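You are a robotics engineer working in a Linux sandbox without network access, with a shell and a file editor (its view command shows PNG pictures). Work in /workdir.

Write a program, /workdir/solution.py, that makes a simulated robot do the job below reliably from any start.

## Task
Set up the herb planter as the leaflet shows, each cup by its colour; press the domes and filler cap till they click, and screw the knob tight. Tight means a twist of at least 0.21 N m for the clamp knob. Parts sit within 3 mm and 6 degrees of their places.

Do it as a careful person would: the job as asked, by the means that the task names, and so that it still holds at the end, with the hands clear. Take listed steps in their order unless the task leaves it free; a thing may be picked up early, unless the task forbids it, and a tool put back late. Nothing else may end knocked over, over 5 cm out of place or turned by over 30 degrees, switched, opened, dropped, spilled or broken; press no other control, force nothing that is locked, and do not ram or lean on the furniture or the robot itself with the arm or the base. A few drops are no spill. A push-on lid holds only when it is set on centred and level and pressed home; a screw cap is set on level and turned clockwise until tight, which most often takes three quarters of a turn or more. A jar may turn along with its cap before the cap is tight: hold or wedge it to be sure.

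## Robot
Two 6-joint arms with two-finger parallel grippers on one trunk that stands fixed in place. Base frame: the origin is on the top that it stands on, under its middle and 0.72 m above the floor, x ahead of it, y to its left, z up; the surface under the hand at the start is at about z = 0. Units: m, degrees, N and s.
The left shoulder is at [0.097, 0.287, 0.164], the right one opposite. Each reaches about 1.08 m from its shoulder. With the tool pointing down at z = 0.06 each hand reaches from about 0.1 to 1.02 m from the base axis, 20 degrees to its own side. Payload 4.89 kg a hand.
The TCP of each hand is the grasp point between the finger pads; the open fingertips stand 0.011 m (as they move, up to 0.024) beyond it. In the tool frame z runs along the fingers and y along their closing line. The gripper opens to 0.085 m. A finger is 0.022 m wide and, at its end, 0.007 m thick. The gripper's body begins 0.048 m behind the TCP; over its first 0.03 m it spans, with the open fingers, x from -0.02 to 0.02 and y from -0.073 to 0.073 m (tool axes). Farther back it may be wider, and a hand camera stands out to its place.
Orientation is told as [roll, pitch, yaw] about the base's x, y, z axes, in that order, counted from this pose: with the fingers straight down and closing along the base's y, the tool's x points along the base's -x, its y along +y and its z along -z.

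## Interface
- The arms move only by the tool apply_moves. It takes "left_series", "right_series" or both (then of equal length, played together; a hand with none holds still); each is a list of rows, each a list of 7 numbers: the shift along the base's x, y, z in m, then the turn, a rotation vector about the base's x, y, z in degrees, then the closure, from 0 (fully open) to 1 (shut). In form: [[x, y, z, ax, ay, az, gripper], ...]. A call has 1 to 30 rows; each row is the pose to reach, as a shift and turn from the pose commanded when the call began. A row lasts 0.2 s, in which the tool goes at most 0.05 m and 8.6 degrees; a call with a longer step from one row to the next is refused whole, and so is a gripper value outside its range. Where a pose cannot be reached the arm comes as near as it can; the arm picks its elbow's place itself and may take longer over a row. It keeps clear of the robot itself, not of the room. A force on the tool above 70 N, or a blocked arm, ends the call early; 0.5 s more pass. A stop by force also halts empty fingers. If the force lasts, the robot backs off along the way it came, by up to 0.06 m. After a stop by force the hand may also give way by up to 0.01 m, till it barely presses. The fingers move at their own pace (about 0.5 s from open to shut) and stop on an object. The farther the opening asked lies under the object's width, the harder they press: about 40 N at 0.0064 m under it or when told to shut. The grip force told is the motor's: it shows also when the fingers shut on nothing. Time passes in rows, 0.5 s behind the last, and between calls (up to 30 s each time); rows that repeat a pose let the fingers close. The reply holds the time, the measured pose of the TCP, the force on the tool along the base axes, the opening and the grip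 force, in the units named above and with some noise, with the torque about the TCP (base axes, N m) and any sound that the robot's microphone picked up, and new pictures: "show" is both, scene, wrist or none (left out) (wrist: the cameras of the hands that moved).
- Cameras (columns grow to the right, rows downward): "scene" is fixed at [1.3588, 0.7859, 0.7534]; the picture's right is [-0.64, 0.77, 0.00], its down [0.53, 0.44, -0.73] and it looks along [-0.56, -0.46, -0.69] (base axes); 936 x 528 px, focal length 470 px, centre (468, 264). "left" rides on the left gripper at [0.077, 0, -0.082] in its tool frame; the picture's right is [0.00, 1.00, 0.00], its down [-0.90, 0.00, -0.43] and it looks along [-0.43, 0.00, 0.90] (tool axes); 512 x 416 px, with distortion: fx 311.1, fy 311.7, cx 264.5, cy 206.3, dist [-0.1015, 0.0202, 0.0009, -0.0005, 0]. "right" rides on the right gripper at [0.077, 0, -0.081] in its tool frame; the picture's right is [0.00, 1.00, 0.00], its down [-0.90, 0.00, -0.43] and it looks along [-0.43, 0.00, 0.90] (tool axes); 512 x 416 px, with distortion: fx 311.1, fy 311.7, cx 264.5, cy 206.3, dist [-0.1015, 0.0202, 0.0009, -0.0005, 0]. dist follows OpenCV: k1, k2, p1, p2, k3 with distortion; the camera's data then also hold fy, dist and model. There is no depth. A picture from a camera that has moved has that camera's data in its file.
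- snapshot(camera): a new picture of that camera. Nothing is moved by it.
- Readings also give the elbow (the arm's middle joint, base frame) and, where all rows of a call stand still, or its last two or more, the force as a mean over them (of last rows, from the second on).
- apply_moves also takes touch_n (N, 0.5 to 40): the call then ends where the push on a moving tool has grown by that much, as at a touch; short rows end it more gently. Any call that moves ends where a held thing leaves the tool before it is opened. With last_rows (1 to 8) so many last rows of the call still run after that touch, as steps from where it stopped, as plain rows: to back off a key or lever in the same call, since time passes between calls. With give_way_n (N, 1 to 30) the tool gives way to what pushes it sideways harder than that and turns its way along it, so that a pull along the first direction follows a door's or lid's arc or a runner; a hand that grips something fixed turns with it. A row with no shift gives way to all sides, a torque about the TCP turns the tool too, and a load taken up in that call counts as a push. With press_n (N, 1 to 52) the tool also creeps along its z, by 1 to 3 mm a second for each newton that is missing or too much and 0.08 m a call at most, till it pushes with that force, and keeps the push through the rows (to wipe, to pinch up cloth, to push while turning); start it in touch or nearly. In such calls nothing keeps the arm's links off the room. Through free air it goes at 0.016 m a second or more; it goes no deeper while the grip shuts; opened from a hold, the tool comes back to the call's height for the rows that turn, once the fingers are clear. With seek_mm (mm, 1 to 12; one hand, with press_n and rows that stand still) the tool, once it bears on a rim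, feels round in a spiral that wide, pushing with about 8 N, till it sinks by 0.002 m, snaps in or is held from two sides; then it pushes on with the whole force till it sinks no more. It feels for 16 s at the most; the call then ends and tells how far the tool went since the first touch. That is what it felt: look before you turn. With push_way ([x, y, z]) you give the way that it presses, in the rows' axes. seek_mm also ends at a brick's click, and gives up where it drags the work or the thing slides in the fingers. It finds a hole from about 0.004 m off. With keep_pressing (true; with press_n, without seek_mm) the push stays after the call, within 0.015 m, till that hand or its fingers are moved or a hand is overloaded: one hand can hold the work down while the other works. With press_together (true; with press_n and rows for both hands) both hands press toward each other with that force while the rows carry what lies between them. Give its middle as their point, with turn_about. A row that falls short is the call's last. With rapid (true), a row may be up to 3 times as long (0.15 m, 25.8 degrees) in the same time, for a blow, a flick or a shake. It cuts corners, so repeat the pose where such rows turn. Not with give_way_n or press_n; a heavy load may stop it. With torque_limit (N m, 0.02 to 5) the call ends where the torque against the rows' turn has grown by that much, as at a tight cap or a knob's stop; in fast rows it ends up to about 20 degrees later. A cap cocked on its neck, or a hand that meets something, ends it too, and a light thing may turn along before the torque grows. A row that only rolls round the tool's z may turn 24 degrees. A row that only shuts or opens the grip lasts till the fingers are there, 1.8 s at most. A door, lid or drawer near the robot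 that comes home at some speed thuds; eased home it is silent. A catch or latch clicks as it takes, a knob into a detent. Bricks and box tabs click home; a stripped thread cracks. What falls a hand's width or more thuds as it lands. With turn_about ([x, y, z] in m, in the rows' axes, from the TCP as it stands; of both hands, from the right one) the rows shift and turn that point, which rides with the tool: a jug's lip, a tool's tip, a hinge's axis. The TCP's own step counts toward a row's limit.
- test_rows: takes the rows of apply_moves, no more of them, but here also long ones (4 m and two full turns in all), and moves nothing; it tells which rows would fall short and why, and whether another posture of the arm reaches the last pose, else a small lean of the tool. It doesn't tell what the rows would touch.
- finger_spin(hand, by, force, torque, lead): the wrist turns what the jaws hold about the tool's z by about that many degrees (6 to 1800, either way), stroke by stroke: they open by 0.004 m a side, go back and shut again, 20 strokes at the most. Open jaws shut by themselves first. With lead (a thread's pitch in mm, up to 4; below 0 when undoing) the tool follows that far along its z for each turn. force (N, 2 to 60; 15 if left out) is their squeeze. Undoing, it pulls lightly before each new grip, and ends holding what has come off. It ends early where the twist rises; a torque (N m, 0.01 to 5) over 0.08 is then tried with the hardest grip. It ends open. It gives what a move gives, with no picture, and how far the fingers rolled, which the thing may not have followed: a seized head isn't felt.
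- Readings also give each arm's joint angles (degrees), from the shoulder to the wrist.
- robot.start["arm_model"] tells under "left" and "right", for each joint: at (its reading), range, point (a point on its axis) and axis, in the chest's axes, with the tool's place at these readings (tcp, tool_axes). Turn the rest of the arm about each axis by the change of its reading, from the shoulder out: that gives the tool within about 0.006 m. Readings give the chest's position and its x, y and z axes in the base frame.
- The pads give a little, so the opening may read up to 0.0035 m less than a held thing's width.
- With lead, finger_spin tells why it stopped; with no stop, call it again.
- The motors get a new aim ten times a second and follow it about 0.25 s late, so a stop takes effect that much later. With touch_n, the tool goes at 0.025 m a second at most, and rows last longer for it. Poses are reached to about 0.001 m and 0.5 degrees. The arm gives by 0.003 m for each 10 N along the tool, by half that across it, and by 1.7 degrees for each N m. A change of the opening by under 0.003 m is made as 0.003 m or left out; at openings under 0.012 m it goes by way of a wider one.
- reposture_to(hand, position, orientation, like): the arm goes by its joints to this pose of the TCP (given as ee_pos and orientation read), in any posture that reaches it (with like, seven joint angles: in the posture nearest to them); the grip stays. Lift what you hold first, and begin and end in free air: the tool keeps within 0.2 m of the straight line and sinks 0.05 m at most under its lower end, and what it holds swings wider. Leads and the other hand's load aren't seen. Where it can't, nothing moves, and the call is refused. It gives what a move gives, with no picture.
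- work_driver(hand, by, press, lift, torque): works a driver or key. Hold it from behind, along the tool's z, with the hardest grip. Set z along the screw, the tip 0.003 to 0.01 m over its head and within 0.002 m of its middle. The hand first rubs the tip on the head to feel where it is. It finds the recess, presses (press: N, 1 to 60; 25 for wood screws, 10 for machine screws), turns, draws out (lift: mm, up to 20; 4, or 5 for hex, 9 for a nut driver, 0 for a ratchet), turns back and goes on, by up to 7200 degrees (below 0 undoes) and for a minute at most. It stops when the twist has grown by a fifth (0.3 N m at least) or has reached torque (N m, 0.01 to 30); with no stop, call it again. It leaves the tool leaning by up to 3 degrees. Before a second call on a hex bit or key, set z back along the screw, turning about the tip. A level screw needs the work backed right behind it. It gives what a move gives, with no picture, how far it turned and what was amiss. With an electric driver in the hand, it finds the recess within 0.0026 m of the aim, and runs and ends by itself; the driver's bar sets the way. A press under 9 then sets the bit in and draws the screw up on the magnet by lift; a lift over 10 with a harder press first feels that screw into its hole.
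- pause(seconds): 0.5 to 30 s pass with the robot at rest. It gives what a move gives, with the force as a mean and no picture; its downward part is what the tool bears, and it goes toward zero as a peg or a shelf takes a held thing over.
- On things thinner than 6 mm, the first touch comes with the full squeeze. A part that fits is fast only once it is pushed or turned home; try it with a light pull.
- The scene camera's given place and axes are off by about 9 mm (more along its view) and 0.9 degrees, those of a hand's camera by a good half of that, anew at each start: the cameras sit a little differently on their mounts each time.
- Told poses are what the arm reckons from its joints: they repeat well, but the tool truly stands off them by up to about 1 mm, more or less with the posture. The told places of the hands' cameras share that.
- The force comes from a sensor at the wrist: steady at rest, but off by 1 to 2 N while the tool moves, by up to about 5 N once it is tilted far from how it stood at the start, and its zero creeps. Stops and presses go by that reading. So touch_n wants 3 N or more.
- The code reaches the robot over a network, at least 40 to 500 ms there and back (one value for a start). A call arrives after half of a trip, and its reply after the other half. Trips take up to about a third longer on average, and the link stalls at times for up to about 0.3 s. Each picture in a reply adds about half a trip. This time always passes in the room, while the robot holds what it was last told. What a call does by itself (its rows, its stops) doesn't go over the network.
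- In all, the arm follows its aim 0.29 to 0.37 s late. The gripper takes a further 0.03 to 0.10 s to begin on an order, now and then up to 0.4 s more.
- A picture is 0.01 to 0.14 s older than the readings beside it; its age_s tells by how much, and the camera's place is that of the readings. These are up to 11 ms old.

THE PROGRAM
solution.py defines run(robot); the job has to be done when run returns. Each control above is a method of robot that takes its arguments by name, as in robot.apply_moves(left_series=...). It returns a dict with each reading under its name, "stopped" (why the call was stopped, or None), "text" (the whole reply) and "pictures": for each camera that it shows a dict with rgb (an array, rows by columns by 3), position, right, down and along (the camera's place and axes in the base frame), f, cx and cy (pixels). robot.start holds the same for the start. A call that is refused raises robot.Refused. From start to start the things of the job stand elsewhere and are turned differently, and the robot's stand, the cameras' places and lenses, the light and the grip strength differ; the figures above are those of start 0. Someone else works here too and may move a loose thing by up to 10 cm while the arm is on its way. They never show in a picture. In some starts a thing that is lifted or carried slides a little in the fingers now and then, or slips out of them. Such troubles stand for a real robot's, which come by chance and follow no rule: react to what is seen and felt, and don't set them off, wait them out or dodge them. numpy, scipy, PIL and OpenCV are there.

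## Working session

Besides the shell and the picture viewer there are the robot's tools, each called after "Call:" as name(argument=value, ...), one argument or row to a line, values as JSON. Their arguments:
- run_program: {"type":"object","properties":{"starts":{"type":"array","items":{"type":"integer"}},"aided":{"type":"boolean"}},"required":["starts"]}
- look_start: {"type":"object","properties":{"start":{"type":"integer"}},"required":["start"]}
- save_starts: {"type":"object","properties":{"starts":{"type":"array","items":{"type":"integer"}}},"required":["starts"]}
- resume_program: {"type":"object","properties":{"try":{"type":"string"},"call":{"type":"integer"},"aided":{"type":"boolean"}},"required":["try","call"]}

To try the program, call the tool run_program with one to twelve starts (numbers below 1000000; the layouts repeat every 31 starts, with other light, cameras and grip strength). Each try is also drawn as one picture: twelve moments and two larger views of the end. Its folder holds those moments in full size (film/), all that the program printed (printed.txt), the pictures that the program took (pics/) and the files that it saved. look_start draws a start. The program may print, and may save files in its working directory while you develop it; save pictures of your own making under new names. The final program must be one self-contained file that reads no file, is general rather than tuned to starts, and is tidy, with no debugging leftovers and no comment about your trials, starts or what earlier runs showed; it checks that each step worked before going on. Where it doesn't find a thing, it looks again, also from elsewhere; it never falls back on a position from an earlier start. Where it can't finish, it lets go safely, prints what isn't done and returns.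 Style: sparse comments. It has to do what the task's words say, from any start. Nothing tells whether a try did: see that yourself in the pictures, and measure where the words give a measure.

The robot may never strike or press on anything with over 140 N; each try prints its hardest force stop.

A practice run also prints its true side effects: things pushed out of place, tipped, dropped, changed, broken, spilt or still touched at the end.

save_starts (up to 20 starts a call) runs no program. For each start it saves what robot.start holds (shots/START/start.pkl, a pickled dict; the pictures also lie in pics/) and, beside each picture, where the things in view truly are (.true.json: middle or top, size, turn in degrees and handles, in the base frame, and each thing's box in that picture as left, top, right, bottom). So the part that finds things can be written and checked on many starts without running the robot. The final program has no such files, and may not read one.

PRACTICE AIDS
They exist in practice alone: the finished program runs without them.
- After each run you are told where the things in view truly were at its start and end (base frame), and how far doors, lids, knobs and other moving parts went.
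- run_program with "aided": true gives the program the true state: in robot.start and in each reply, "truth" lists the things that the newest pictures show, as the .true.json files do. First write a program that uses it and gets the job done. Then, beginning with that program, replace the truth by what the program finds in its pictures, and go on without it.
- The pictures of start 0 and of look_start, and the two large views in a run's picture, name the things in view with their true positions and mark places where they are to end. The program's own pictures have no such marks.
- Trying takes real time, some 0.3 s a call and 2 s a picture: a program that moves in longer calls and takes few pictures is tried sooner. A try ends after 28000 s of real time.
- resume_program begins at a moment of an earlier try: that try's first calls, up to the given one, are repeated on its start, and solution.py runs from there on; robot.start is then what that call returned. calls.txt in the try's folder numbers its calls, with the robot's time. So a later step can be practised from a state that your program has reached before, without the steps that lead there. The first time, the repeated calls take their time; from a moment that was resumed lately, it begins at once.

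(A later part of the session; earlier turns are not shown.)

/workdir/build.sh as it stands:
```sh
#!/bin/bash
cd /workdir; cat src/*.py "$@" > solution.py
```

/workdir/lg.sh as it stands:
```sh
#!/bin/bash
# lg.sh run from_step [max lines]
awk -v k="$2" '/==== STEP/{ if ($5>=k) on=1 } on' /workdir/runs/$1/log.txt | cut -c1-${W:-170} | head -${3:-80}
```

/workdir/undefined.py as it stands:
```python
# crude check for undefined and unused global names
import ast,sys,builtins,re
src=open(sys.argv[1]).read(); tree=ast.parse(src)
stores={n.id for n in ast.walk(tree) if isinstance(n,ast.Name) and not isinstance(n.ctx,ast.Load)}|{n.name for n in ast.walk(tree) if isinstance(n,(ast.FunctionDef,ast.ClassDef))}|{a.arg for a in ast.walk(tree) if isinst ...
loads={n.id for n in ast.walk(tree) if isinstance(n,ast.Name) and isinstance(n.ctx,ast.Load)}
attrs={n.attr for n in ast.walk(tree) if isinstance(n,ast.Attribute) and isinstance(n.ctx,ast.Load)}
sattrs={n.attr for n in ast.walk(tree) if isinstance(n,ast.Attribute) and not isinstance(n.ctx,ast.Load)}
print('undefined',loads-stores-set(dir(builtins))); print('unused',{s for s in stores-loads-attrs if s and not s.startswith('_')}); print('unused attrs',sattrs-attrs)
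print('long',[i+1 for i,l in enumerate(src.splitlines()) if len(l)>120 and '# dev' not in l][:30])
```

```bash
cd /workdir && ./build.sh devrun.py && python undefined.py solution.py | cut -c1-150 | head -20; rm -rf src_023; cp -r src src_023; df -h /workdir | tail -1
```

```text
undefined set()
unused {'real_survey', 'sys'}
unused attrs {'hard'}
long [237, 927, 943, 987, 1407, 1840, 1925, 2306, 2317, 2318, 2320, 2323, 2331, 2348]
/dev/vda        252G  8.1G   74G  10% /
```

Call:
run_program(
  starts=[244,245,248,251,252,253,254,255,264,267,269,272],
)

```text
start 244: the program ran to its end; ended at 1222 s after 520 calls; force stops 0; side effects: none; picture: runs/023_start244/film.png
truly, at the start (base frame, m): planter tank middle [0.572, 0.434, 0.04], turned 48.0 degrees; water pump middle [0.634, 0.302, 0.029], turned 141.0 degrees; planter deck middle [0.282, 0.162, 0.023], turned -125.0 degrees; purple pod cup middle [0.888, 0.594, 0.036], turned 45.0 degrees; seed pellet middle [0.734, 0.324, 0.031], turned -119.0 degrees; yellow pod cup middle [0.754, 0.406, 0.028], turned -81.0 degrees; seed pellet middle [0.895, 0.494, 0.039], turned 45.0 degrees; orange pod cup middle [0.934, 0.641, 0.036], turned 45.0 degrees; seed pellet middle [0.941, 0.541, 0.039], turned 45.0 degrees; blue pod cup middle [0.841, 0.548, 0.036], turned 45.0 degrees; seed pellet middle [0.792, 0.523, 0.039], turned -65.0 degrees; level stick middle [0.918, 0.779, 0.007], turned -91.0 degrees; lamp post middle [0.496, 0.152, 0.108], turned 49.0 degrees; grow lamp middle [0.459, 0.041, 0.017], turned 49.0 degrees; clear dome middle [1.044, 0.611, 0.022], turned 170.0 degrees; clear dome middle [0.822, 0.314, 0.018], turned 1.0 degrees
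truly, at the end (base frame, m): planter tank middle [0.572, 0.434, 0.04], turned 48.0 degrees; planter deck middle [0.584, 0.423, 0.087], turned 48.0 degrees; purple pod cup middle [0.548, 0.336, 0.065], turned 44.0 degrees; seed pellet middle [0.5, 0.379, 0.072], turned -116.0 degrees; yellow pod cup middle [0.667, 0.465, 0.065], turned -58.0 degrees; seed pellet middle [0.667, 0.464, 0.072], turned 32.0 degrees; orange pod cup middle [0.619, 0.509, 0.065], turned 47.0 degrees; seed pellet middle [0.548, 0.336, 0.072], turned 26.0 degrees; blue pod cup middle [0.501, 0.378, 0.065], turned 18.0 degrees; seed pellet middle [0.619, 0.509, 0.072], turned -60.0 degrees; level stick middle [0.593, 0.368, 0.061], turned -117.0 degrees; lamp post middle [0.521, 0.48, 0.12], turned 48.0 degrees; grow lamp middle [0.557, 0.447, 0.198], turned 47.0 degrees; clear dome middle [0.548, 0.336, 0.104], turned -158.0 degrees; clear dome middle [0.619, 0.509, 0.104], turned 17.0 degrees; clear dome middle [0.667, 0.465, 0.104], turned 39.0 degrees
Done.

start 245: the program ran to its end; ended at 1325 s after 617 calls; force stops 0; side effects: none; picture: runs/023_start245/film.png
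truly, at the start (base frame, m): planter tank middle [0.583, 0.365, 0.04], turned 53.0 degrees; water pump middle [0.758, 0.512, 0.037], turned 51.0 degrees; planter deck middle [0.328, 0.107, 0.023], turned -32.0 degrees; purple pod cup middle [0.888, 0.524, 0.036], turned 45.0 degrees; seed pellet middle [0.919, 0.38, 0.039], turned -133.0 degrees; yellow pod cup middle [0.794, 0.43, 0.036], turned 45.0 degrees; seed pellet middle [0.895, 0.423, 0.039], turned 45.0 degrees; orange pod cup middle [0.786, 0.737, 0.028], turned -59.0 degrees; seed pellet middle [0.941, 0.47, 0.039], turned 45.0 degrees; blue pod cup middle [0.841, 0.477, 0.036], turned 45.0 degrees; seed pellet middle [0.944, 0.75, 0.031], turned -66.0 degrees; level stick middle [0.871, 0.252, 0.007], turned -112.0 degrees; lamp post middle [0.534, 0.06, 0.108], turned 45.0 degrees; grow lamp middle [0.489, -0.048, 0.017], turned 45.0 degrees; clear dome middle [1.008, 0.358, 0.023], turned 23.0 degrees; clear dome middle [1.031, 0.455, 0.026], turned -111.0 degrees
truly, at the end (base frame, m): planter tank middle [0.583, 0.365, 0.04], turned 53.0 degrees; planter deck middle [0.597, 0.355, 0.087], turned 53.0 degrees; purple pod cup middle [0.571, 0.265, 0.065], turned -22.0 degrees; seed pellet middle [0.625, 0.444, 0.072], turned -124.0 degrees; yellow pod cup middle [0.676, 0.406, 0.065], turned 27.0 degrees; seed pellet middle [0.52, 0.304, 0.072], turned 39.0 degrees; orange pod cup middle [0.625, 0.444, 0.065], turned -83.0 degrees; seed pellet middle [0.676, 0.406, 0.072], turned 59.0 degrees; blue pod cup middle [0.519, 0.304, 0.065], turned 30.0 degrees; seed pellet middle [0.57, 0.265, 0.072], turned -89.0 degrees; level stick middle [0.612, 0.301, 0.061], turned -142.0 degrees; lamp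 post middle [0.528, 0.406, 0.12], turned 53.0 degrees; grow lamp middle [0.566, 0.376, 0.198], turned 51.0 degrees; clear dome middle [0.676, 0.406, 0.104], turned 86.0 degrees; clear dome middle [0.571, 0.265, 0.104], turned -106.0 degrees; clear dome middle [0.519, 0.304, 0.104], turned -79.0 degrees
Done.

start 248: the program ran to its end; ended at 1540 s after 595 calls; force stops 0; side effects: none; picture: runs/023_start248/film.png
truly, at the start (base frame, m): planter tank middle [0.583, 0.348, 0.04], turned 46.0 degrees; water pump middle [1.01, 0.69, 0.029], turned -10.0 degrees; planter deck middle [0.365, 0.098, 0.023], turned 52.0 degrees; purple pod cup middle [0.888, 0.524, 0.036], turned 45.0 degrees; seed pellet middle [0.893, 0.307, 0.039], turned 89.0 degrees; yellow pod cup middle [0.782, 0.444, 0.036], turned -34.0 degrees; seed pellet middle [0.895, 0.423, 0.039], turned 45.0 degrees; orange pod cup middle [1.055, 0.546, 0.018], turned -41.0 degrees; seed pellet middle [0.941, 0.47, 0.039], turned 45.0 degrees; blue pod cup middle [0.841, 0.477, 0.036], turned 45.0 degrees; seed pellet middle [0.884, 0.243, 0.031], turned -64.0 degrees; level stick middle [0.876, 0.707, 0.007], turned -39.0 degrees; lamp post middle [0.502, 0.103, 0.108], turned 52.0 degrees; grow lamp middle [0.471, -0.01, 0.017], turned 52.0 degrees; clear dome middle [0.801, 0.313, 0.018], turned 103.0 degrees; clear dome middle [1.128, 0.564, 0.018], turned -163.0 degrees
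truly, at the end (base frame, m): planter tank middle [0.583, 0.348, 0.04], turned 46.0 degrees; planter deck middle [0.596, 0.336, 0.087], turned 46.0 degrees; purple pod cup middle [0.559, 0.25, 0.065], turned -28.0 degrees; seed pellet middle [0.635, 0.421, 0.072], turned 105.0 degrees; yellow pod cup middle [0.679, 0.378, 0.065], turned -60.0 degrees; seed pellet middle [0.512, 0.294, 0.072], turned 46.0 degrees; orange pod cup middle [0.634, 0.421, 0.065], turned 89.0 degrees; seed pellet middle [0.559, 0.25, 0.072], turned 30.0 degrees; blue pod cup middle [0.512, 0.294, 0.065], turned 19.0 degrees; seed pellet middle [0.679, 0.377, 0.072], turned -63.0 degrees; level stick middle [0.604, 0.28, 0.061], turned -134.0 degrees; lamp post middle [0.533, 0.395, 0.12], turned 136.0 degrees; grow lamp middle [0.567, 0.36, 0.198], turned 44.0 degrees; clear dome middle [0.634, 0.421, 0.104], turned 119.0 degrees; clear dome middle [0.559, 0.25, 0.104], turned -20.0 degrees; clear dome middle [0.512, 0.294, 0.104], turned 144.0 degrees
Done.

start 251: the program ran to its end; ended at 1174 s after 545 calls; force stops 0; side effects: none; picture: runs/023_start251/film.png
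truly, at the start (base frame, m): planter tank middle [0.545, 0.357, 0.04], turned 45.0 degrees; water pump middle [0.929, 0.324, 0.037], turned 110.0 degrees; planter deck middle [0.3, 0.076, 0.023], turned 7.0 degrees; purple pod cup middle [0.888, 0.524, 0.036], turned 45.0 degrees; seed pellet middle [0.847, 0.722, 0.031], turned -135.0 degrees; yellow pod cup middle [0.729, 0.404, 0.019], turned 87.0 degrees; seed pellet middle [0.895, 0.423, 0.039], turned 45.0 degrees; orange pod cup middle [1.0, 0.612, 0.028], turned -96.0 degrees; seed pellet middle [0.941, 0.47, 0.039], turned 45.0 degrees; blue pod cup middle [0.842, 0.464, 0.036], turned -67.0 degrees; seed pellet middle [1.089, 0.596, 0.031], turned 129.0 degrees; level stick middle [1.043, 0.403, 0.011], turned 61.0 degrees; lamp post middle [0.522, 0.055, 0.108], turned 41.0 degrees; grow lamp middle [0.47, -0.05, 0.017], turned 41.0 degrees; clear dome middle [0.681, 0.275, 0.018], turned -159.0 degrees; clear dome middle [0.782, 0.222, 0.018], turned 0.0 degrees
truly, at the end (base frame, m): planter tank middle [0.541, 0.357, 0.04], turned 46.0 degrees; planter deck middle [0.554, 0.345, 0.087], turned 46.0 degrees; purple pod cup middle [0.518, 0.259, 0.065], turned -29.0 degrees; seed pellet middle [0.594, 0.431, 0.072], turned -138.0 degrees; yellow pod cup middle [0.639, 0.387, 0.065], turned 107.0 degrees; seed pellet middle [0.471, 0.304, 0.072], turned 45.0 degrees; orange pod cup middle [0.593, 0.431, 0.065], turned -125.0 degrees; seed pellet middle [0.64, 0.386, 0.072], turned 47.0 degrees; blue pod cup middle [0.47, 0.304, 0.065], turned -82.0 degrees; seed pellet middle [0.518, 0.26, 0.072], turned 123.0 degrees; level stick middle [0.563, 0.29, 0.061], turned -96.0 degrees; lamp post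 middle [0.492, 0.405, 0.12], turned 46.0 degrees; grow lamp middle [0.527, 0.372, 0.198], turned 45.0 degrees; clear dome middle [0.47, 0.304, 0.104], turned 172.0 degrees; clear dome middle [0.593, 0.431, 0.104], turned 16.0 degrees; clear dome middle [0.639, 0.387, 0.104], turned 7.0 degrees
Done.

start 252: the program ran to its end; ended at 1120 s after 511 calls; force stops 0; side effects: none; picture: runs/023_start252/film.png
truly, at the start (base frame, m): planter tank middle [0.571, 0.338, 0.04], turned 46.0 degrees; water pump middle [0.696, 0.475, 0.037], turned 134.0 degrees; planter deck middle [0.321, 0.041, 0.023], turned -137.0 degrees; purple pod cup middle [0.881, 0.523, 0.036], turned 45.0 degrees; seed pellet middle [0.905, 0.686, 0.031], turned 161.0 degrees; yellow pod cup middle [0.787, 0.43, 0.036], turned 45.0 degrees; seed pellet middle [0.888, 0.423, 0.039], turned 45.0 degrees; orange pod cup middle [1.012, 0.674, 0.028], turned -10.0 degrees; seed pellet middle [0.935, 0.47, 0.039], turned 45.0 degrees; blue pod cup middle [0.834, 0.477, 0.036], turned 45.0 degrees; seed pellet middle [0.886, 0.345, 0.039], turned -176.0 degrees; level stick middle [0.839, 0.693, 0.007], turned -37.0 degrees; lamp post middle [0.51, 0.086, 0.108], turned 58.0 degrees; grow lamp middle [0.492, -0.03, 0.017], turned 58.0 degrees; clear dome middle [0.698, 0.198, 0.018], turned -32.0 degrees; clear dome middle [0.953, 0.295, 0.018], turned -5.0 degrees
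truly, at the end (base frame, m): planter tank middle [0.571, 0.338, 0.04], turned 46.0 degrees; planter deck middle [0.584, 0.327, 0.087], turned 46.0 degrees; purple pod cup middle [0.547, 0.241, 0.065], turned 1.0 degrees; seed pellet middle [0.547, 0.241, 0.072], turned 131.0 degrees; yellow pod cup middle [0.668, 0.368, 0.065], turned 31.0 degrees; seed pellet middle [0.501, 0.285, 0.072], turned 46.0 degrees; orange pod cup middle [0.622, 0.413, 0.065], turned -111.0 degrees; seed pellet middle [0.668, 0.367, 0.072], turned 40.0 degrees; blue pod cup middle [0.5, 0.286, 0.065], turned 7.0 degrees; seed pellet middle [0.621, 0.413, 0.072], turned -160.0 degrees; level stick middle [0.591, 0.272, 0.061], turned -119.0 degrees; lamp post middle [0.522, 0.385, 0.12], turned 46.0 degrees; grow lamp middle [0.556, 0.35, 0.198], turned 44.0 degrees; clear dome middle [0.5, 0.286, 0.104], turned -1.0 degrees; clear dome middle [0.668, 0.368, 0.104], turned -4.0 degrees; clear dome middle [0.622, 0.413, 0.104], turned 156.0 degrees
Done.

start 253: the program ran to its end; ended at 1370 s after 589 calls; force stops 0; side effects: none; picture: runs/023_start253/film.png
truly, at the start (base frame, m): planter tank middle [0.531, 0.311, 0.04], turned 44.0 degrees; water pump middle [0.95, 0.68, 0.029], turned 143.0 degrees; planter deck middle [0.267, 0.088, 0.023], turned -35.0 degrees; purple pod cup middle [0.852, 0.488, 0.036], turned 45.0 degrees; seed pellet middle [0.787, 0.368, 0.039], turned -15.0 degrees; yellow pod cup middle [0.695, 0.283, 0.028], turned -39.0 degrees; seed pellet middle [0.859, 0.388, 0.039], turned 45.0 degrees; orange pod cup middle [0.899, 0.535, 0.036], turned 45.0 degrees; seed pellet middle [0.906, 0.435, 0.039], turned 45.0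 degrees; blue pod cup middle [0.805, 0.442, 0.036], turned 45.0 degrees; seed pellet middle [0.945, 0.297, 0.031], turned 0.0 degrees; level stick middle [0.974, 0.334, 0.012], turned 173.0 degrees; lamp post middle [0.471, 0.051, 0.108], turned 47.0 degrees; grow lamp middle [0.486, -0.075, 0.022], turned 42.0 degrees; clear dome middle [0.834, 0.258, 0.024], turned -60.0 degrees; clear dome middle [0.75, 0.235, 0.018], turned 153.0 degrees
truly, at the end (base frame, m): planter tank middle [0.531, 0.311, 0.04], turned 44.0 degrees; planter deck middle [0.543, 0.299, 0.087], turned 44.0 degrees; purple pod cup middle [0.503, 0.215, 0.065], turned -1.0 degrees; seed pellet middle [0.458, 0.261, 0.072], turned -31.0 degrees; yellow pod cup middle [0.628, 0.338, 0.065], turned -40.0 degrees; seed pellet middle [0.585, 0.384, 0.072], turned 37.0 degrees; orange pod cup middle [0.584, 0.384, 0.065], turned 75.0 degrees; seed pellet middle [0.627, 0.339, 0.072], turned 44.0 degrees; blue pod cup middle [0.458, 0.261, 0.065], turned 50.0 degrees; seed pellet middle [0.502, 0.216, 0.072], turned -17.0 degrees; level stick middle [0.548, 0.244, 0.061], turned -150.0 degrees; lamp post middle [0.482, 0.36, 0.12], turned 44.0 degrees; grow lamp middle [0.515, 0.324, 0.198], turned 43.0 degrees; clear dome middle [0.584, 0.384, 0.104], turned -61.0 degrees; clear dome middle [0.458, 0.261, 0.104], turned 153.0 degrees; clear dome middle [0.628, 0.338, 0.104], turned -20.0 degrees
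Done.

start 254: the program ran to its end; ended at 1070 s after 487 calls; force stops 0; side effects: none; picture: runs/023_start254/film.png
truly, at the start (base frame, m): planter tank middle [0.571, 0.341, 0.04], turned 35.0 degrees; water pump middle [0.725, 0.298, 0.029], turned -137.0 degrees; planter deck middle [0.339, 0.111, 0.023], turned -153.0 degrees; purple pod cup middle [0.888, 0.524, 0.036], turned 45.0 degrees; seed pellet middle [0.828, 0.261, 0.031], turned 50.0 degrees; yellow pod cup middle [0.773, 0.423, 0.036], turned -135.0 degrees; seed pellet middle [0.895, 0.423, 0.039], turned 45.0 degrees; orange pod cup middle [0.69, 0.693, 0.028], turned 141.0 degrees; seed pellet middle [0.941, 0.47, 0.039], turned 45.0 degrees; blue pod cup middle [0.841, 0.477, 0.036], turned 45.0 degrees; seed pellet middle [0.963, 0.658, 0.031], turned -164.0 degrees; level stick middle [0.784, 0.33, 0.007], turned 19.0 degrees; lamp post middle [0.535, 0.069, 0.108], turned 46.0 degrees; grow lamp middle [0.492, -0.04, 0.017], turned 46.0 degrees; clear dome middle [0.883, 0.339, 0.026], turned 36.0 degrees; clear dome middle [0.632, 0.147, 0.018], turned -110.0 degrees
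truly, at the end (base frame, m): planter tank middle [0.572, 0.342, 0.04], turned 35.0 degrees; planter deck middle [0.581, 0.329, 0.087], turned 35.0 degrees; purple pod cup middle [0.528, 0.252, 0.065], turned 16.0 degrees; seed pellet middle [0.492, 0.304, 0.072], turned 57.0 degrees; yellow pod cup middle [0.672, 0.353, 0.065], turned -116.0 degrees; seed pellet middle [0.635, 0.404, 0.072], turned 50.0 degrees; orange pod cup middle [0.635, 0.405, 0.065], turned 86.0 degrees; seed pellet middle [0.671, 0.352, 0.072], turned 46.0 degrees; blue pod cup middle [0.491, 0.305, 0.065], turned 36.0 degrees; seed pellet middle [0.529, 0.253, 0.072], turned 173.0 degrees; level stick middle [0.578, 0.274, 0.061], turned 95.0 degrees; lamp post middle [0.532, 0.398, 0.12], turned 35.0 degrees; grow lamp middle [0.559, 0.357, 0.198], turned 33.0 degrees; clear dome middle [0.672, 0.353, 0.104], turned 16.0 degrees; clear dome middle [0.491, 0.305, 0.104], turned -105.0 degrees; clear dome middle [0.635, 0.405, 0.104], turned -150.0 degrees
Done.

start 255: the program ran to its end; ended at 1003 s after 465 calls; force stops 0; side effects: none; picture: runs/023_start255/film.png
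truly, at the start (base frame, m): planter tank middle [0.522, 0.341, 0.04], turned -40.0 degrees; water pump middle [0.735, 0.559, 0.037], turned -153.0 degrees; planter deck middle [0.326, 0.148, 0.023], turned 39.0 degrees; purple pod cup middle [0.843, 0.544, 0.036], turned 45.0 degrees; seed pellet middle [0.711, 0.231, 0.031], turned -100.0 degrees; yellow pod cup middle [0.75, 0.451, 0.036], turned 45.0 degrees; seed pellet middle [0.85, 0.443, 0.039], turned 45.0 degrees; orange pod cup middle [0.815, 0.835, 0.028], turned -178.0 degrees; seed pellet middle [0.897, 0.49, 0.039], turned 45.0 degrees; blue pod cup middle [0.796, 0.497, 0.036], turned 45.0 degrees; seed pellet middle [0.942, 0.392, 0.039], turned -104.0 degrees; level stick middle [0.73, 0.356, 0.007], turned 44.0 degrees; lamp post middle [0.46, 0.123, 0.108], turned 39.0 degrees; grow lamp middle [0.406, 0.019, 0.017], turned 39.0 degrees; clear dome middle [0.617, 0.141, 0.018], turned -161.0 degrees; clear dome middle [0.719, 0.136, 0.018], turned -26.0 degrees
truly, at the end (base frame, m): planter tank middle [0.522, 0.341, 0.04], turned -40.0 degrees; planter deck middle [0.511, 0.328, 0.087], turned -40.0 degrees; purple pod cup middle [0.423, 0.36, 0.065], turned 35.0 degrees; seed pellet middle [0.465, 0.409, 0.072], turned -79.0 degrees; yellow pod cup middle [0.557, 0.247, 0.065], turned 35.0 degrees; seed pellet middle [0.6, 0.296, 0.072], turned 35.0 degrees; orange pod cup middle [0.599, 0.296, 0.065], turned 143.0 degrees; seed pellet middle [0.559, 0.247, 0.072], turned 35.0 degrees; blue pod cup middle [0.465, 0.409, 0.065], turned 49.0 degrees; seed pellet middle [0.423, 0.36, 0.072], turned -107.0 degrees; level stick middle [0.456, 0.316, 0.061], turned 140.0 degrees; lamp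 post middle [0.566, 0.394, 0.12], turned 50.0 degrees; grow lamp middle [0.533, 0.357, 0.198], turned -42.0 degrees; clear dome middle [0.465, 0.409, 0.104], turned -127.0 degrees; clear dome middle [0.599, 0.296, 0.104], turned 10.0 degrees; clear dome middle [0.423, 0.36, 0.104], turned 69.0 degrees
Done.

start 264: the program ran to its end; ended at 923 s after 455 calls; force stops 0; side effects: none; picture: runs/023_start264/film.png
truly, at the start (base frame, m): planter tank middle [0.576, 0.416, 0.04], turned 46.0 degrees; water pump middle [0.749, 0.644, 0.033], turned 114.0 degrees; planter deck middle [0.381, 0.189, 0.023], turned 34.0 degrees; purple pod cup middle [0.888, 0.594, 0.036], turned 45.0 degrees; seed pellet middle [0.853, 0.287, 0.031], turned -44.0 degrees; yellow pod cup middle [0.697, 0.739, 0.028], turned -162.0 degrees; seed pellet middle [0.895, 0.494, 0.039], turned 45.0 degrees; orange pod cup middle [0.778, 0.846, 0.028], turned 13.0 degrees; seed pellet middle [0.941, 0.541, 0.039], turned 45.0 degrees; blue pod cup middle [0.841, 0.548, 0.036], turned 45.0 degrees; seed pellet middle [0.72, 0.53, 0.039], turned 170.0 degrees; level stick middle [0.667, 0.563, 0.007], turned -122.0 degrees; lamp post middle [0.512, 0.15, 0.108], turned 34.0 degrees; grow lamp middle [0.448, 0.052, 0.017], turned 34.0 degrees; clear dome middle [0.786, 0.465, 0.026], turned 78.0 degrees; clear dome middle [0.67, 0.293, 0.018], turned 131.0 degrees
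truly, at the end (base frame, m): planter tank middle [0.576, 0.416, 0.04], turned 46.0 degrees; planter deck middle [0.589, 0.404, 0.087], turned 46.0 degrees; purple pod cup middle [0.552, 0.319, 0.065], turned 15.0 degrees; seed pellet middle [0.629, 0.49, 0.072], turned -13.0 degrees; yellow pod cup middle [0.673, 0.445, 0.065], turned -176.0 degrees; seed pellet middle [0.673, 0.446, 0.072], turned 56.0 degrees; orange pod cup middle [0.628, 0.49, 0.065], turned 2.0 degrees; seed pellet middle [0.553, 0.32, 0.072], turned 46.0 degrees; blue pod cup middle [0.506, 0.363, 0.065], turned 32.0 degrees; seed pellet middle [0.506, 0.363, 0.072], turned 158.0 degrees; level stick middle [0.585, 0.857, 0.007], turned -60.0 degrees; lamp post middle [0.512, 0.15, 0.108], turned 34.0 degrees; grow lamp middle [0.448, 0.052, 0.017], turned 34.0 degrees; clear dome middle [0.628, 0.49, 0.104], turned 79.0 degrees; clear dome middle [0.506, 0.363, 0.104], turned 162.0 degrees; clear dome middle [0.552, 0.319, 0.104], turned -5.0 degrees
Not done: stick, post, lamp, knob

start 267: the program ran to its end; ended at 1264 s after 596 calls; force stops 0; side effects: none; picture: runs/023_start267/film.png
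truly, at the start (base frame, m): planter tank middle [0.574, 0.356, 0.04], turned 48.0 degrees; water pump middle [0.927, 0.267, 0.033], turned -83.0 degrees; planter deck middle [0.305, 0.131, 0.023], turned -51.0 degrees; purple pod cup middle [0.888, 0.524, 0.036], turned 45.0 degrees; seed pellet middle [0.66, 0.212, 0.031], turned 121.0 degrees; yellow pod cup middle [0.695, 0.551, 0.018], turned 54.0 degrees; seed pellet middle [0.895, 0.423, 0.039], turned 45.0 degrees; orange pod cup middle [0.719, 0.767, 0.028], turned 70.0 degrees; seed pellet middle [0.941, 0.47, 0.039], turned 45.0 degrees; blue pod cup middle [0.833, 0.451, 0.036], turned -135.0 degrees; seed pellet middle [1.067, 0.398, 0.031], turned 140.0 degrees; level stick middle [0.742, 0.395, 0.007], turned 53.0 degrees; lamp post middle [0.527, 0.07, 0.108], turned 36.0 degrees; grow lamp middle [0.674, 0.08, 0.013], turned 45.0 degrees; clear dome middle [0.707, 0.254, 0.018], turned 8.0 degrees; clear dome middle [1.124, 0.568, 0.018], turned -139.0 degrees
truly, at the end (base frame, m): planter tank middle [0.574, 0.356, 0.04], turned 48.0 degrees; planter deck middle [0.586, 0.344, 0.087], turned 48.0 degrees; purple pod cup middle [0.552, 0.257, 0.065], turned 21.0 degrees; seed pellet middle [0.503, 0.3, 0.072], turned 139.0 degrees; yellow pod cup middle [0.668, 0.389, 0.065], turned -36.0 degrees; seed pellet middle [0.621, 0.433, 0.072], turned 42.0 degrees; orange pod cup middle [0.621, 0.431, 0.065], turned 41.0 degrees; seed pellet middle [0.668, 0.389, 0.072], turned 43.0 degrees; blue pod cup middle [0.504, 0.3, 0.065], turned -146.0 degrees; seed pellet middle [0.552, 0.256, 0.072], turned 141.0 degrees; level stick middle [0.597, 0.29, 0.061], turned 93.0 degrees; lamp post middle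 [0.523, 0.401, 0.12], turned 48.0 degrees; grow lamp middle [0.559, 0.368, 0.198], turned 47.0 degrees; clear dome middle [0.504, 0.3, 0.104], turned 12.0 degrees; clear dome middle [0.552, 0.257, 0.104], turned 107.0 degrees; clear dome middle [0.621, 0.431, 0.104], turned 122.0 degrees
Done.

start 269: the program ran to its end; ended at 1071 s after 516 calls; force stops 0; side effects: none; picture: runs/023_start269/film.png
truly, at the start (base frame, m): planter tank middle [0.512, 0.413, 0.04], turned 43.0 degrees; water pump middle [0.727, 0.374, 0.029], turned 143.0 degrees; planter deck middle [0.313, 0.18, 0.023], turned 38.0 degrees; purple pod cup middle [0.817, 0.595, 0.036], turned 45.0 degrees; seed pellet middle [0.983, 0.713, 0.031], turned -1.0 degrees; yellow pod cup middle [0.711, 0.472, 0.036], turned -65.0 degrees; seed pellet middle [0.824, 0.494, 0.039], turned 45.0 degrees; orange pod cup middle [0.824, 0.722, 0.036], turned 44.0 degrees; seed pellet middle [0.871, 0.541, 0.039], turned 45.0 degrees; blue pod cup middle [0.751, 0.541, 0.036], turned 94.0 degrees; seed pellet middle [0.9, 0.503, 0.039], turned -66.0 degrees; level stick middle [0.855, 0.406, 0.015], turned 149.0 degrees; lamp post middle [0.447, 0.151, 0.108], turned 38.0 degrees; grow lamp middle [0.389, 0.049, 0.017], turned 38.0 degrees; clear dome middle [0.787, 0.329, 0.018], turned 2.0 degrees; clear dome middle [0.662, 0.242, 0.018], turned 50.0 degrees
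truly, at the end (base frame, m): planter tank middle [0.512, 0.413, 0.04], turned 43.0 degrees; planter deck middle [0.522, 0.4, 0.087], turned 43.0 degrees; purple pod cup middle [0.48, 0.317, 0.065], turned 42.0 degrees; seed pellet middle [0.48, 0.318, 0.072], turned -18.0 degrees; yellow pod cup middle [0.61, 0.436, 0.065], turned -65.0 degrees; seed pellet middle [0.437, 0.365, 0.072], turned 42.0 degrees; orange pod cup middle [0.566, 0.484, 0.065], turned 27.0 degrees; seed pellet middle [0.566, 0.485, 0.072], turned 49.0 degrees; blue pod cup middle [0.437, 0.365, 0.065], turned 61.0 degrees; seed pellet middle [0.61, 0.435, 0.072], turned -63.0 degrees; level stick middle [0.527, 0.345, 0.061], turned -145.0 degrees; lamp post middle [0.465, 0.464, 0.12], turned 43.0 degrees; grow lamp middle [0.497, 0.427, 0.198], turned 41.0 degrees; clear dome middle [0.566, 0.484, 0.104], turned 0.0 degrees; clear dome middle [0.437, 0.365, 0.104], turned 47.0 degrees; clear dome middle [0.61, 0.436, 0.104], turned -148.0 degrees
Done.

start 272: the program ran to its end; ended at 1051 s after 491 calls; force stops 0; side effects: none; picture: runs/023_start272/film.png
truly, at the start (base frame, m): planter tank middle [0.508, 0.41, 0.04], turned 43.0 degrees; water pump middle [0.575, 0.216, 0.029], turned 53.0 degrees; planter deck middle [0.24, 0.195, 0.021], turned -127.0 degrees; purple pod cup middle [0.817, 0.595, 0.036], turned 45.0 degrees; seed pellet middle [0.834, 0.777, 0.031], turned 21.0 degrees; yellow pod cup middle [0.748, 0.474, 0.036], turned 164.0 degrees; seed pellet middle [0.824, 0.494, 0.039], turned 45.0 degrees; orange pod cup middle [0.985, 0.676, 0.028], turned -170.0 degrees; seed pellet middle [0.871, 0.541, 0.039], turned 45.0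 degrees; blue pod cup middle [0.77, 0.548, 0.036], turned 45.0 degrees; seed pellet middle [0.94, 0.43, 0.031], turned 26.0 degrees; level stick middle [0.726, 0.389, 0.007], turned -70.0 degrees; lamp post middle [0.463, 0.153, 0.108], turned 51.0 degrees; grow lamp middle [0.43, 0.04, 0.017], turned 51.0 degrees; clear dome middle [0.613, 0.306, 0.018], turned -102.0 degrees; clear dome middle [0.758, 0.723, 0.022], turned 0.0 degrees
truly, at the end (base frame, m): planter tank middle [0.508, 0.41, 0.04], turned 43.0 degrees; planter deck middle [0.519, 0.399, 0.087], turned 43.0 degrees; purple pod cup middle [0.477, 0.316, 0.065], turned 42.0 degrees; seed pellet middle [0.606, 0.436, 0.072], turned 0.0 degrees; yellow pod cup middle [0.606, 0.435, 0.065], turned 163.0 degrees; seed pellet middle [0.434, 0.364, 0.072], turned 43.0 degrees; orange pod cup middle [0.563, 0.482, 0.065], turned 171.0 degrees; seed pellet middle [0.563, 0.482, 0.072], turned 43.0 degrees; blue pod cup middle [0.433, 0.363, 0.065], turned 42.0 degrees; seed pellet middle [0.477, 0.316, 0.072], turned 21.0 degrees; level stick middle [0.524, 0.344, 0.061], turned -122.0 degrees; lamp post middle [0.462, 0.461, 0.12], turned 133.0 degrees; grow lamp middle [0.493, 0.424, 0.198], turned 41.0 degrees; clear dome middle [0.433, 0.363, 0.104], turned -114.0 degrees; clear dome middle [0.606, 0.435, 0.104], turned -33.0 degrees; clear dome middle [0.563, 0.482, 0.104], turned -140.0 degrees
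Done.
```

```bash
cd /workdir && W=170 ./lg.sh 023_start264 14 80; echo; grep -H -E "MISHAP|HARD" runs/023_start*/log.txt | cut -c1-220
```

```text
362 697s ==== STEP 14 stick cpu 78
364 703s sight stick [0.4 0.  0.2] tilt 84 score 0.87
366 712s sight stick [-0.1 -0.   0.4] tilt 84 score 0.83
369 725s grip stick tilt 26 direct False w 17.9/17.4 [ 0.1 -0.3 -0.1] [ 0.8 -1.   1.1] 35.6
370 726s resting [166, 169, 172, 183, 186, 181, 192, 179, 98]
372 742s hold stick [-0.3 -0.1  0.4] 0.3 0.78 [-0.8 -0.2  0.8] 0.3 0.81
374 747s stopped touch
374 747s aside stick [613.7 871.7   3.5] tilt 84 tool 21 [0.6 0.3 0.3]
378 753s sight stick [-0.5  1.7 -0.3] tilt 84 score 0.87
378 753s via 0 False
378 753s via -15 False
378 753s via -35 False
378 753s via 10 False
378 753s MISHAP advance NoWay  
379 757s make_way None
382 765s sight stick [-0.4 -0.3  0. ] tilt 84 score 0.85
382 765s via 0 False
382 765s via -15 False
382 765s via -35 False
382 765s via 10 False
382 765s MISHAP advance NoWay  
383 769s make_way None
385 771s sight stick [ 0.1  0.3 -0. ] tilt 84 score 0.86
385 771s via 0 False
385 771s via -15 False
385 771s via -35 False
385 771s via 10 False
385 771s MISHAP advance NoWay  
386 775s make_way None
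388 777s sight stick [-0.  -0.1  0. ] tilt 84 score 0.85
388 777s via 0 False
388 777s via -15 False
388 777s via -35 False
388 777s via 10 False
388 777s MISHAP advance NoWay  
389 781s make_way None
391 784s sight stick [0.1 0.1 0. ] tilt 84 score 0.84
391 784s via 0 False
391 784s via -15 False
391 784s via -35 False
391 784s via 10 False
391 784s MISHAP advance NoWay  
392 788s make_way None
394 790s sight stick [-0.3 -0.3 -0. ] tilt 84 score 0.85
394 790s via 0 False
394 790s via -15 False
394 790s via -35 False
394 790s via 10 False
394 790s MISHAP advance NoWay  
395 795s make_way None
397 797s sight stick [ 0.1  0.1 -0. ] tilt 84 score 0.85
397 797s via 0 False
397 797s via -15 False
397 797s via -35 False
397 797s via 10 False
397 797s MISHAP advance NoWay  
398 802s make_way None
400 804s sight stick [0.3 0.1 0. ] tilt 84 score 0.84
400 804s via 0 False
400 804s via -15 False
400 804s via -35 False
400 804s via 10 False
400 804s MISHAP advance NoWay  
401 808s make_way None
401 808s ==== STEP 15 cap cpu 129
403 814s sight cap [ 0.1 -0.2  0.1] tilt 0 score 0.79
405 818s sight cap [-0.1 -0.1  0. ] tilt 0 score 0.83
408 825s grip cap tilt 0 direct True w 27.7/27.8 [ 0.2 -0.3 -0. ] [-0.4 -0.6  0.9] 36.0
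411 830s hold cap [0.2 0.  0.2] 0.1 0.63 [0.1 0.1 0.6] 1.9 0.69
411 830s anchor deck [-0.2 -0.5 -0.2] 0.00 0.80
414 833s hold cap [-0.1  0.  -0. ] 0.1 0.70 [ 0.1  0.  -0. ] 1.0 0.74
414 833s anchor deck [ 0.  -0.1 -0.1] 0.04 0.73
417 839s stopped touch
417 839s down cap left 1.7 [0.5 0.2] [ 0.2 -0.4  1.1] [4. 3. 2.] 35.6
420 842s confirm cap [-0.3  0.2  0. ] tilt 0.2 yaw -0.0 0.74
424 850s stopped touch
424 850s top left [0.1 0.2 1.1] [0.2 0.1 1.7]
425 853s heard: snap
425 853s press 30 left [ 0.6  0.5 -0.3] heard: snap [-7.5 -1.  28.3]
426 854s ==== STEP 14 stick cpu 132

runs/023_start245/log.txt:236 444s MISHAP advance NoWay  
runs/023_start245/log.txt:446 851s HARD hardest press of base, trunk or arm so far: 82 N
runs/023_start245/log.txt:446 851s MISHAP advance Astray the hand was stopped 
runs/023_start248/log.txt:32 93s MISHAP advance NoWay  
runs/023_start248/log.txt:181 443s MISHAP advance Mishap the yellow isn't gripped well 
runs/023_start251/log.txt:79 162s MISHAP advance Astray something is in the way of the blue 
runs/023_start251/log.txt:136 266s MISHAP advance Mishap the yellow is stuck 
runs/023_start253/log.txt:32 85s MISHAP advance NoWay  
runs/023_start253/log.txt:132 299s MISHAP advance Mishap the orange isn't gripped well 
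runs/023_start264/log.txt:378 753s MISHAP advance NoWay  
runs/023_start264/log.txt:382 765s MISHAP advance NoWay  
runs/023_start264/log.txt:385 771s MISHAP advance NoWay  
runs/023_start264/log.txt:388 777s MISHAP advance NoWay  
runs/023_start264/log.txt:391 784s MISHAP advance NoWay  
runs/023_start264/log.txt:394 790s MISHAP advance NoWay  
runs/023_start264/log.txt:397 797s MISHAP advance NoWay  
runs/023_start264/log.txt:400 804s MISHAP advance NoWay  
runs/023_start264/log.txt:428 860s MISHAP advance NoWay  
runs/023_start264/log.txt:431 866s MISHAP advance NoWay  
runs/023_start264/log.txt:434 872s MISHAP advance NoWay  
runs/023_start264/log.txt:437 879s MISHAP advance NoWay  
runs/023_start264/log.txt:440 886s MISHAP advance NoWay  
runs/023_start264/log.txt:443 892s MISHAP advance NoWay  
runs/023_start264/log.txt:446 898s MISHAP advance NoWay  
runs/023_start264/log.txt:449 904s MISHAP advance NoWay  
runs/023_start264/log.txt:452 910s MISHAP advance NoWay  
runs/023_start267/log.txt:174 330s MISHAP advance Astray something is in the way of the purple 
runs/023_start267/log.txt:364 663s MISHAP advance NoWay  
runs/023_start269/log.txt:42 102s MISHAP advance Mishap the pump can't be made out in the fingers 
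```

```bash
cd /workdir && cat lg.sh sh.sh devrun.py build.sh; wc -l src/*.py; grep -H -i "twist" runs/023_start*/log.txt | cut -c1-200 | tail -40
```

```text
#!/bin/bash
# lg.sh run from_step [max lines]
awk -v k="$2" '/==== STEP/{ if ($5>=k) on=1 } on' /workdir/runs/$1/log.txt | cut -c1-${W:-170} | head -${3:-80}
#!/bin/bash
# sh.sh run from_call to_call [width]
awk -v a=$2 -v b=$3 '$1>=a && $1<=b' /workdir/runs/$1/log.txt | cut -c1-${4:-170}


import os, pickle, sys, time, traceback
np.set_printoptions(precision=1, suppress=True, linewidth=200)
JOB, LOG = None, open("log.txt", "a")
class Counted:
    def __init__(self, robot, n=0): self._r, self.n, self.t, self.last = robot, n, 0, None
    def __getattr__(self, name):
        f = getattr(self._r, name)
        if name in ("start", "Refused") or not callable(f): return f
        def g(**k):
            r = f(**k); self.n += 1; self.t = r.get("time_s", self.t)
            if name == "snapshot": self.last = r["pictures"][k["camera"]]
            if name == "snapshot" and JOB:
                os.makedirs("looks", exist_ok=True)
                pickle.dump(dict(pic=self.last, ee=JOB.hand.pose.p, R=JOB.hand.pose.R, w=JOB.hand.width, state=state(JOB)), open(f"looks/{self.n:03d}.pkl", "wb"))
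            heard = [l for l in r.get("text", "").splitlines() if l.startswith("heard")]
            if heard: note(*heard)
            hard = [l for l in r.get("text", "").splitlines() if l.startswith("hardest")]
            if hard and hard != self.__dict__.get("hard"): self.hard = hard; note("HARD", *hard)
            return r
        return g
def note(*a):
    print(f"{JOB.robot.n} {JOB.robot.t:.0f}s" if JOB else "", *a, flush=True, file=LOG)
def pr(p): return p and (p.p, p.R)
def state(j):
    return dict(n=j.robot.n, mount=pr(j.mount), grey=j.grey, edges=j.world.edges, leaf=pr(j.leaflet_place), closure=j.hand.closure,
                things=[(t.name, t.pose.p, t.pose.R, t.score, t.home) for t in j.world.things], held=j.held and (j.world.things.index(j.held[0]), pr(j.held[1])))
def restore(j, s):
    j.mount, j.grey, j.world.edges, j.leaflet_place, j.hand.closure = Pose(*s["mount"]), s["grey"], s["edges"], s["leaf"] and Pose(*s["leaf"]), s["closure"]
    j.world.things = []
    for n, p, R, sc, home in s["things"]:
        t = Thing(SEATED_DECK if n == "deck" and home else KINDS[n], Pose(p, turn(turn_of(R))), sc); t.home = home; j.world.things.append(t)
real_run, real_init, real_do, real_survey = run, Job.__init__, Job.do, Job.survey
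RESUME = None
ONLY = None
INJECT = {}
real_lower, real_aimed = Job.lower, Job.aimed
def injected(self, seat):
    rng = np.random.default_rng(self.robot.n); size = INJECT.get(seat.part, 0) if self.tries == 1 else 0
    off = size * MM * about_z(rng.uniform(0, 360)) @ X; yaw = rng.choice([0, 0.15, -0.3]) * (seat.part == "deck" and size > 0)
    if size: note("inject", off / MM, yaw)
    self.aimed = lambda s: Pose(real_aimed(self, s).p + off, about_z(yaw) @ real_aimed(self, s).R)
    try: real_lower(self, seat)
    finally: del self.aimed
Job.lower = injected
def run(robot):
    global RESUME
    if robot.start.get("time_s", 0) > 1:
        RESUME = pickle.load(open(open("/workdir/resume.txt").read().strip(), "rb"))
        robot.start.setdefault("arm_model", pickle.load(open("/workdir/arm_model.pkl", "rb")))
    def init(self, r):
        global JOB
        real_init(self, r); JOB = self
    def do(self, seat, early=False):
        k = SEATS.index(seat)
        if RESUME and k < RESUME["k"] or ONLY and k not in ONLY: return True
        pickle.dump(dict(state(self), k=k), open(f"state{k}{'e' * early}.pkl", "wb")); note("==== STEP", 15.5 if early else k, seat.part, f"cpu {time.process_time():.0f}")
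        return real_do(self, seat, early)
    Job.__init__, Job.do = init, do
    if RESUME: Job.survey = lambda self: restore(self, RESUME)
    try:
        real_run(Counted(robot, RESUME["n"] if RESUME else 0))
    except Exception:
        traceback.print_exc(file=LOG); print("CRASH")
    note("END", f"cpu {time.process_time():.0f}")
#!/bin/bash
cd /workdir; cat src/*.py "$@" > solution.py
   199 src/a_geo.py
   134 src/b_shape.py
   114 src/c_parts.py
    83 src/d_fit.py
   183 src/e_arm.py
    42 src/f_see.py
   513 src/g_find.py
   368 src/h_plan.py
   654 src/i_job.py
  2290 total
runs/023_start244/log.txt:512 1209s spin 2161.0 left 0.8 q -33 w 29.7 [ 1. -2.  1.] [ 0.1 -0.5  0.9] the twist at the wrist rose to the torque asked for
runs/023_start244/log.txt:517 1216s twist {} [ 0. 11. 16. 22. 22. 27.] [-2.5  0.8  1. ] 
runs/023_start245/log.txt:575 1254s spin 2161.0 left 1.0 q -104 w 29.1 [-10.   0.  -4.] [0.1 0.5 0.4] the twist at the wrist rose to the torque asked for
runs/023_start245/log.txt:584 1266s twist {} [ 0.  0. 10. 12. 13. 21. 24. 23. 25. 28.] [-1.2  2.5  0.3] hardest press of base, trunk or arm so far: 82 N stops so far: 1
runs/023_start248/log.txt:572 1487s spin 2160.0 left 1.9 q -83 w 29.6 [-15.   7.   0.] [0.2 0.8 0.1] the twist at the wrist rose to the torque asked for
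runs/023_start248/log.txt:575 1492s twist {} [ 0.  5. 13. 30.] [-1.6  1.9 -0.6] 
runs/023_start251/log.txt:538 1164s spin 2121.0 left -0.2 q -12 w 29.2 [ 8. 13.  1.] [ 1.  -0.7 -0.3] the twist at the wrist rose to the torque asked for
runs/023_start251/log.txt:542 1169s twist {} [ 0.  4. 16. 24. 27.] [-1.9 -0.7 -0.8] 
runs/023_start252/log.txt:502 1105s spin 2160.0 left 0.1 q -102 w 29.2 [-1.  8.  1.] [0.6 0.1 0.7] the twist at the wrist rose to the torque asked for
runs/023_start252/log.txt:508 1114s twist {} [ 0.  8. 18. 22. 26. 25. 29.] [-0.1  1.7  0.7] 
runs/023_start253/log.txt:569 1331s spin 2161.0 left 2.4 q -91 w 30.0 [-4. -5. -4.] [-0.2  0.2 -0.5] the twist at the wrist rose to the torque asked for
runs/023_start253/log.txt:571 1334s twist {} [ 0. 10. 27.] [-0.6  1.9 -0.5] 
runs/023_start254/log.txt:478 1057s spin 2110.0 left 0.9 q -33 w 29.3 [ 0.  5. -1.] [ 0.3 -0.3 -0.1] the twist at the wrist rose to the torque asked for
runs/023_start254/log.txt:484 1065s twist {} [ 0. 14. 14. 20. 25. 26. 30.] [-2.1  0.2 -1. ] 
runs/023_start255/log.txt:460 994s spin 2161.0 left -0.4 q -120 w 28.7 [ -1. -14.  -1.] [-1.  -0.2 -0.3] the twist at the wrist rose to the torque asked for
runs/023_start255/log.txt:462 997s twist {} [ 0.  9. 28.] [0.5 2.6 0.3] 
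runs/023_start267/log.txt:575 1229s spin 2113.0 left 0.5 q -27 w 29.3 [26. -1.  4.] [ 0.3 -1.9 -0.1] the twist at the wrist rose to the torque asked for
runs/023_start267/log.txt:578 1233s twist {} [ 0. 12. 23. 28.] [-1.1 -0.7 -0.4] 
runs/023_start269/log.txt:510 1061s spin 2170.0 left 1.3 q -114 w 29.6 [-13.   1.   1.] [ 0.1  0.7 -1.1] the twist at the wrist rose to the torque asked for
runs/023_start269/log.txt:513 1065s twist {} [ 0.  3. 21. 36.] [-0.2  2.5 -0.3] 
runs/023_start272/log.txt:485 1041s spin 2168.0 left 0.8 q -107 w 30.1 [-14.  19.  -2.] [1.5 0.9 0.8] the twist at the wrist rose to the torque asked for
runs/023_start272/log.txt:488 1045s twist {} [ 0.  8. 16. 30.] [0.9 3.1 0.2] 
```

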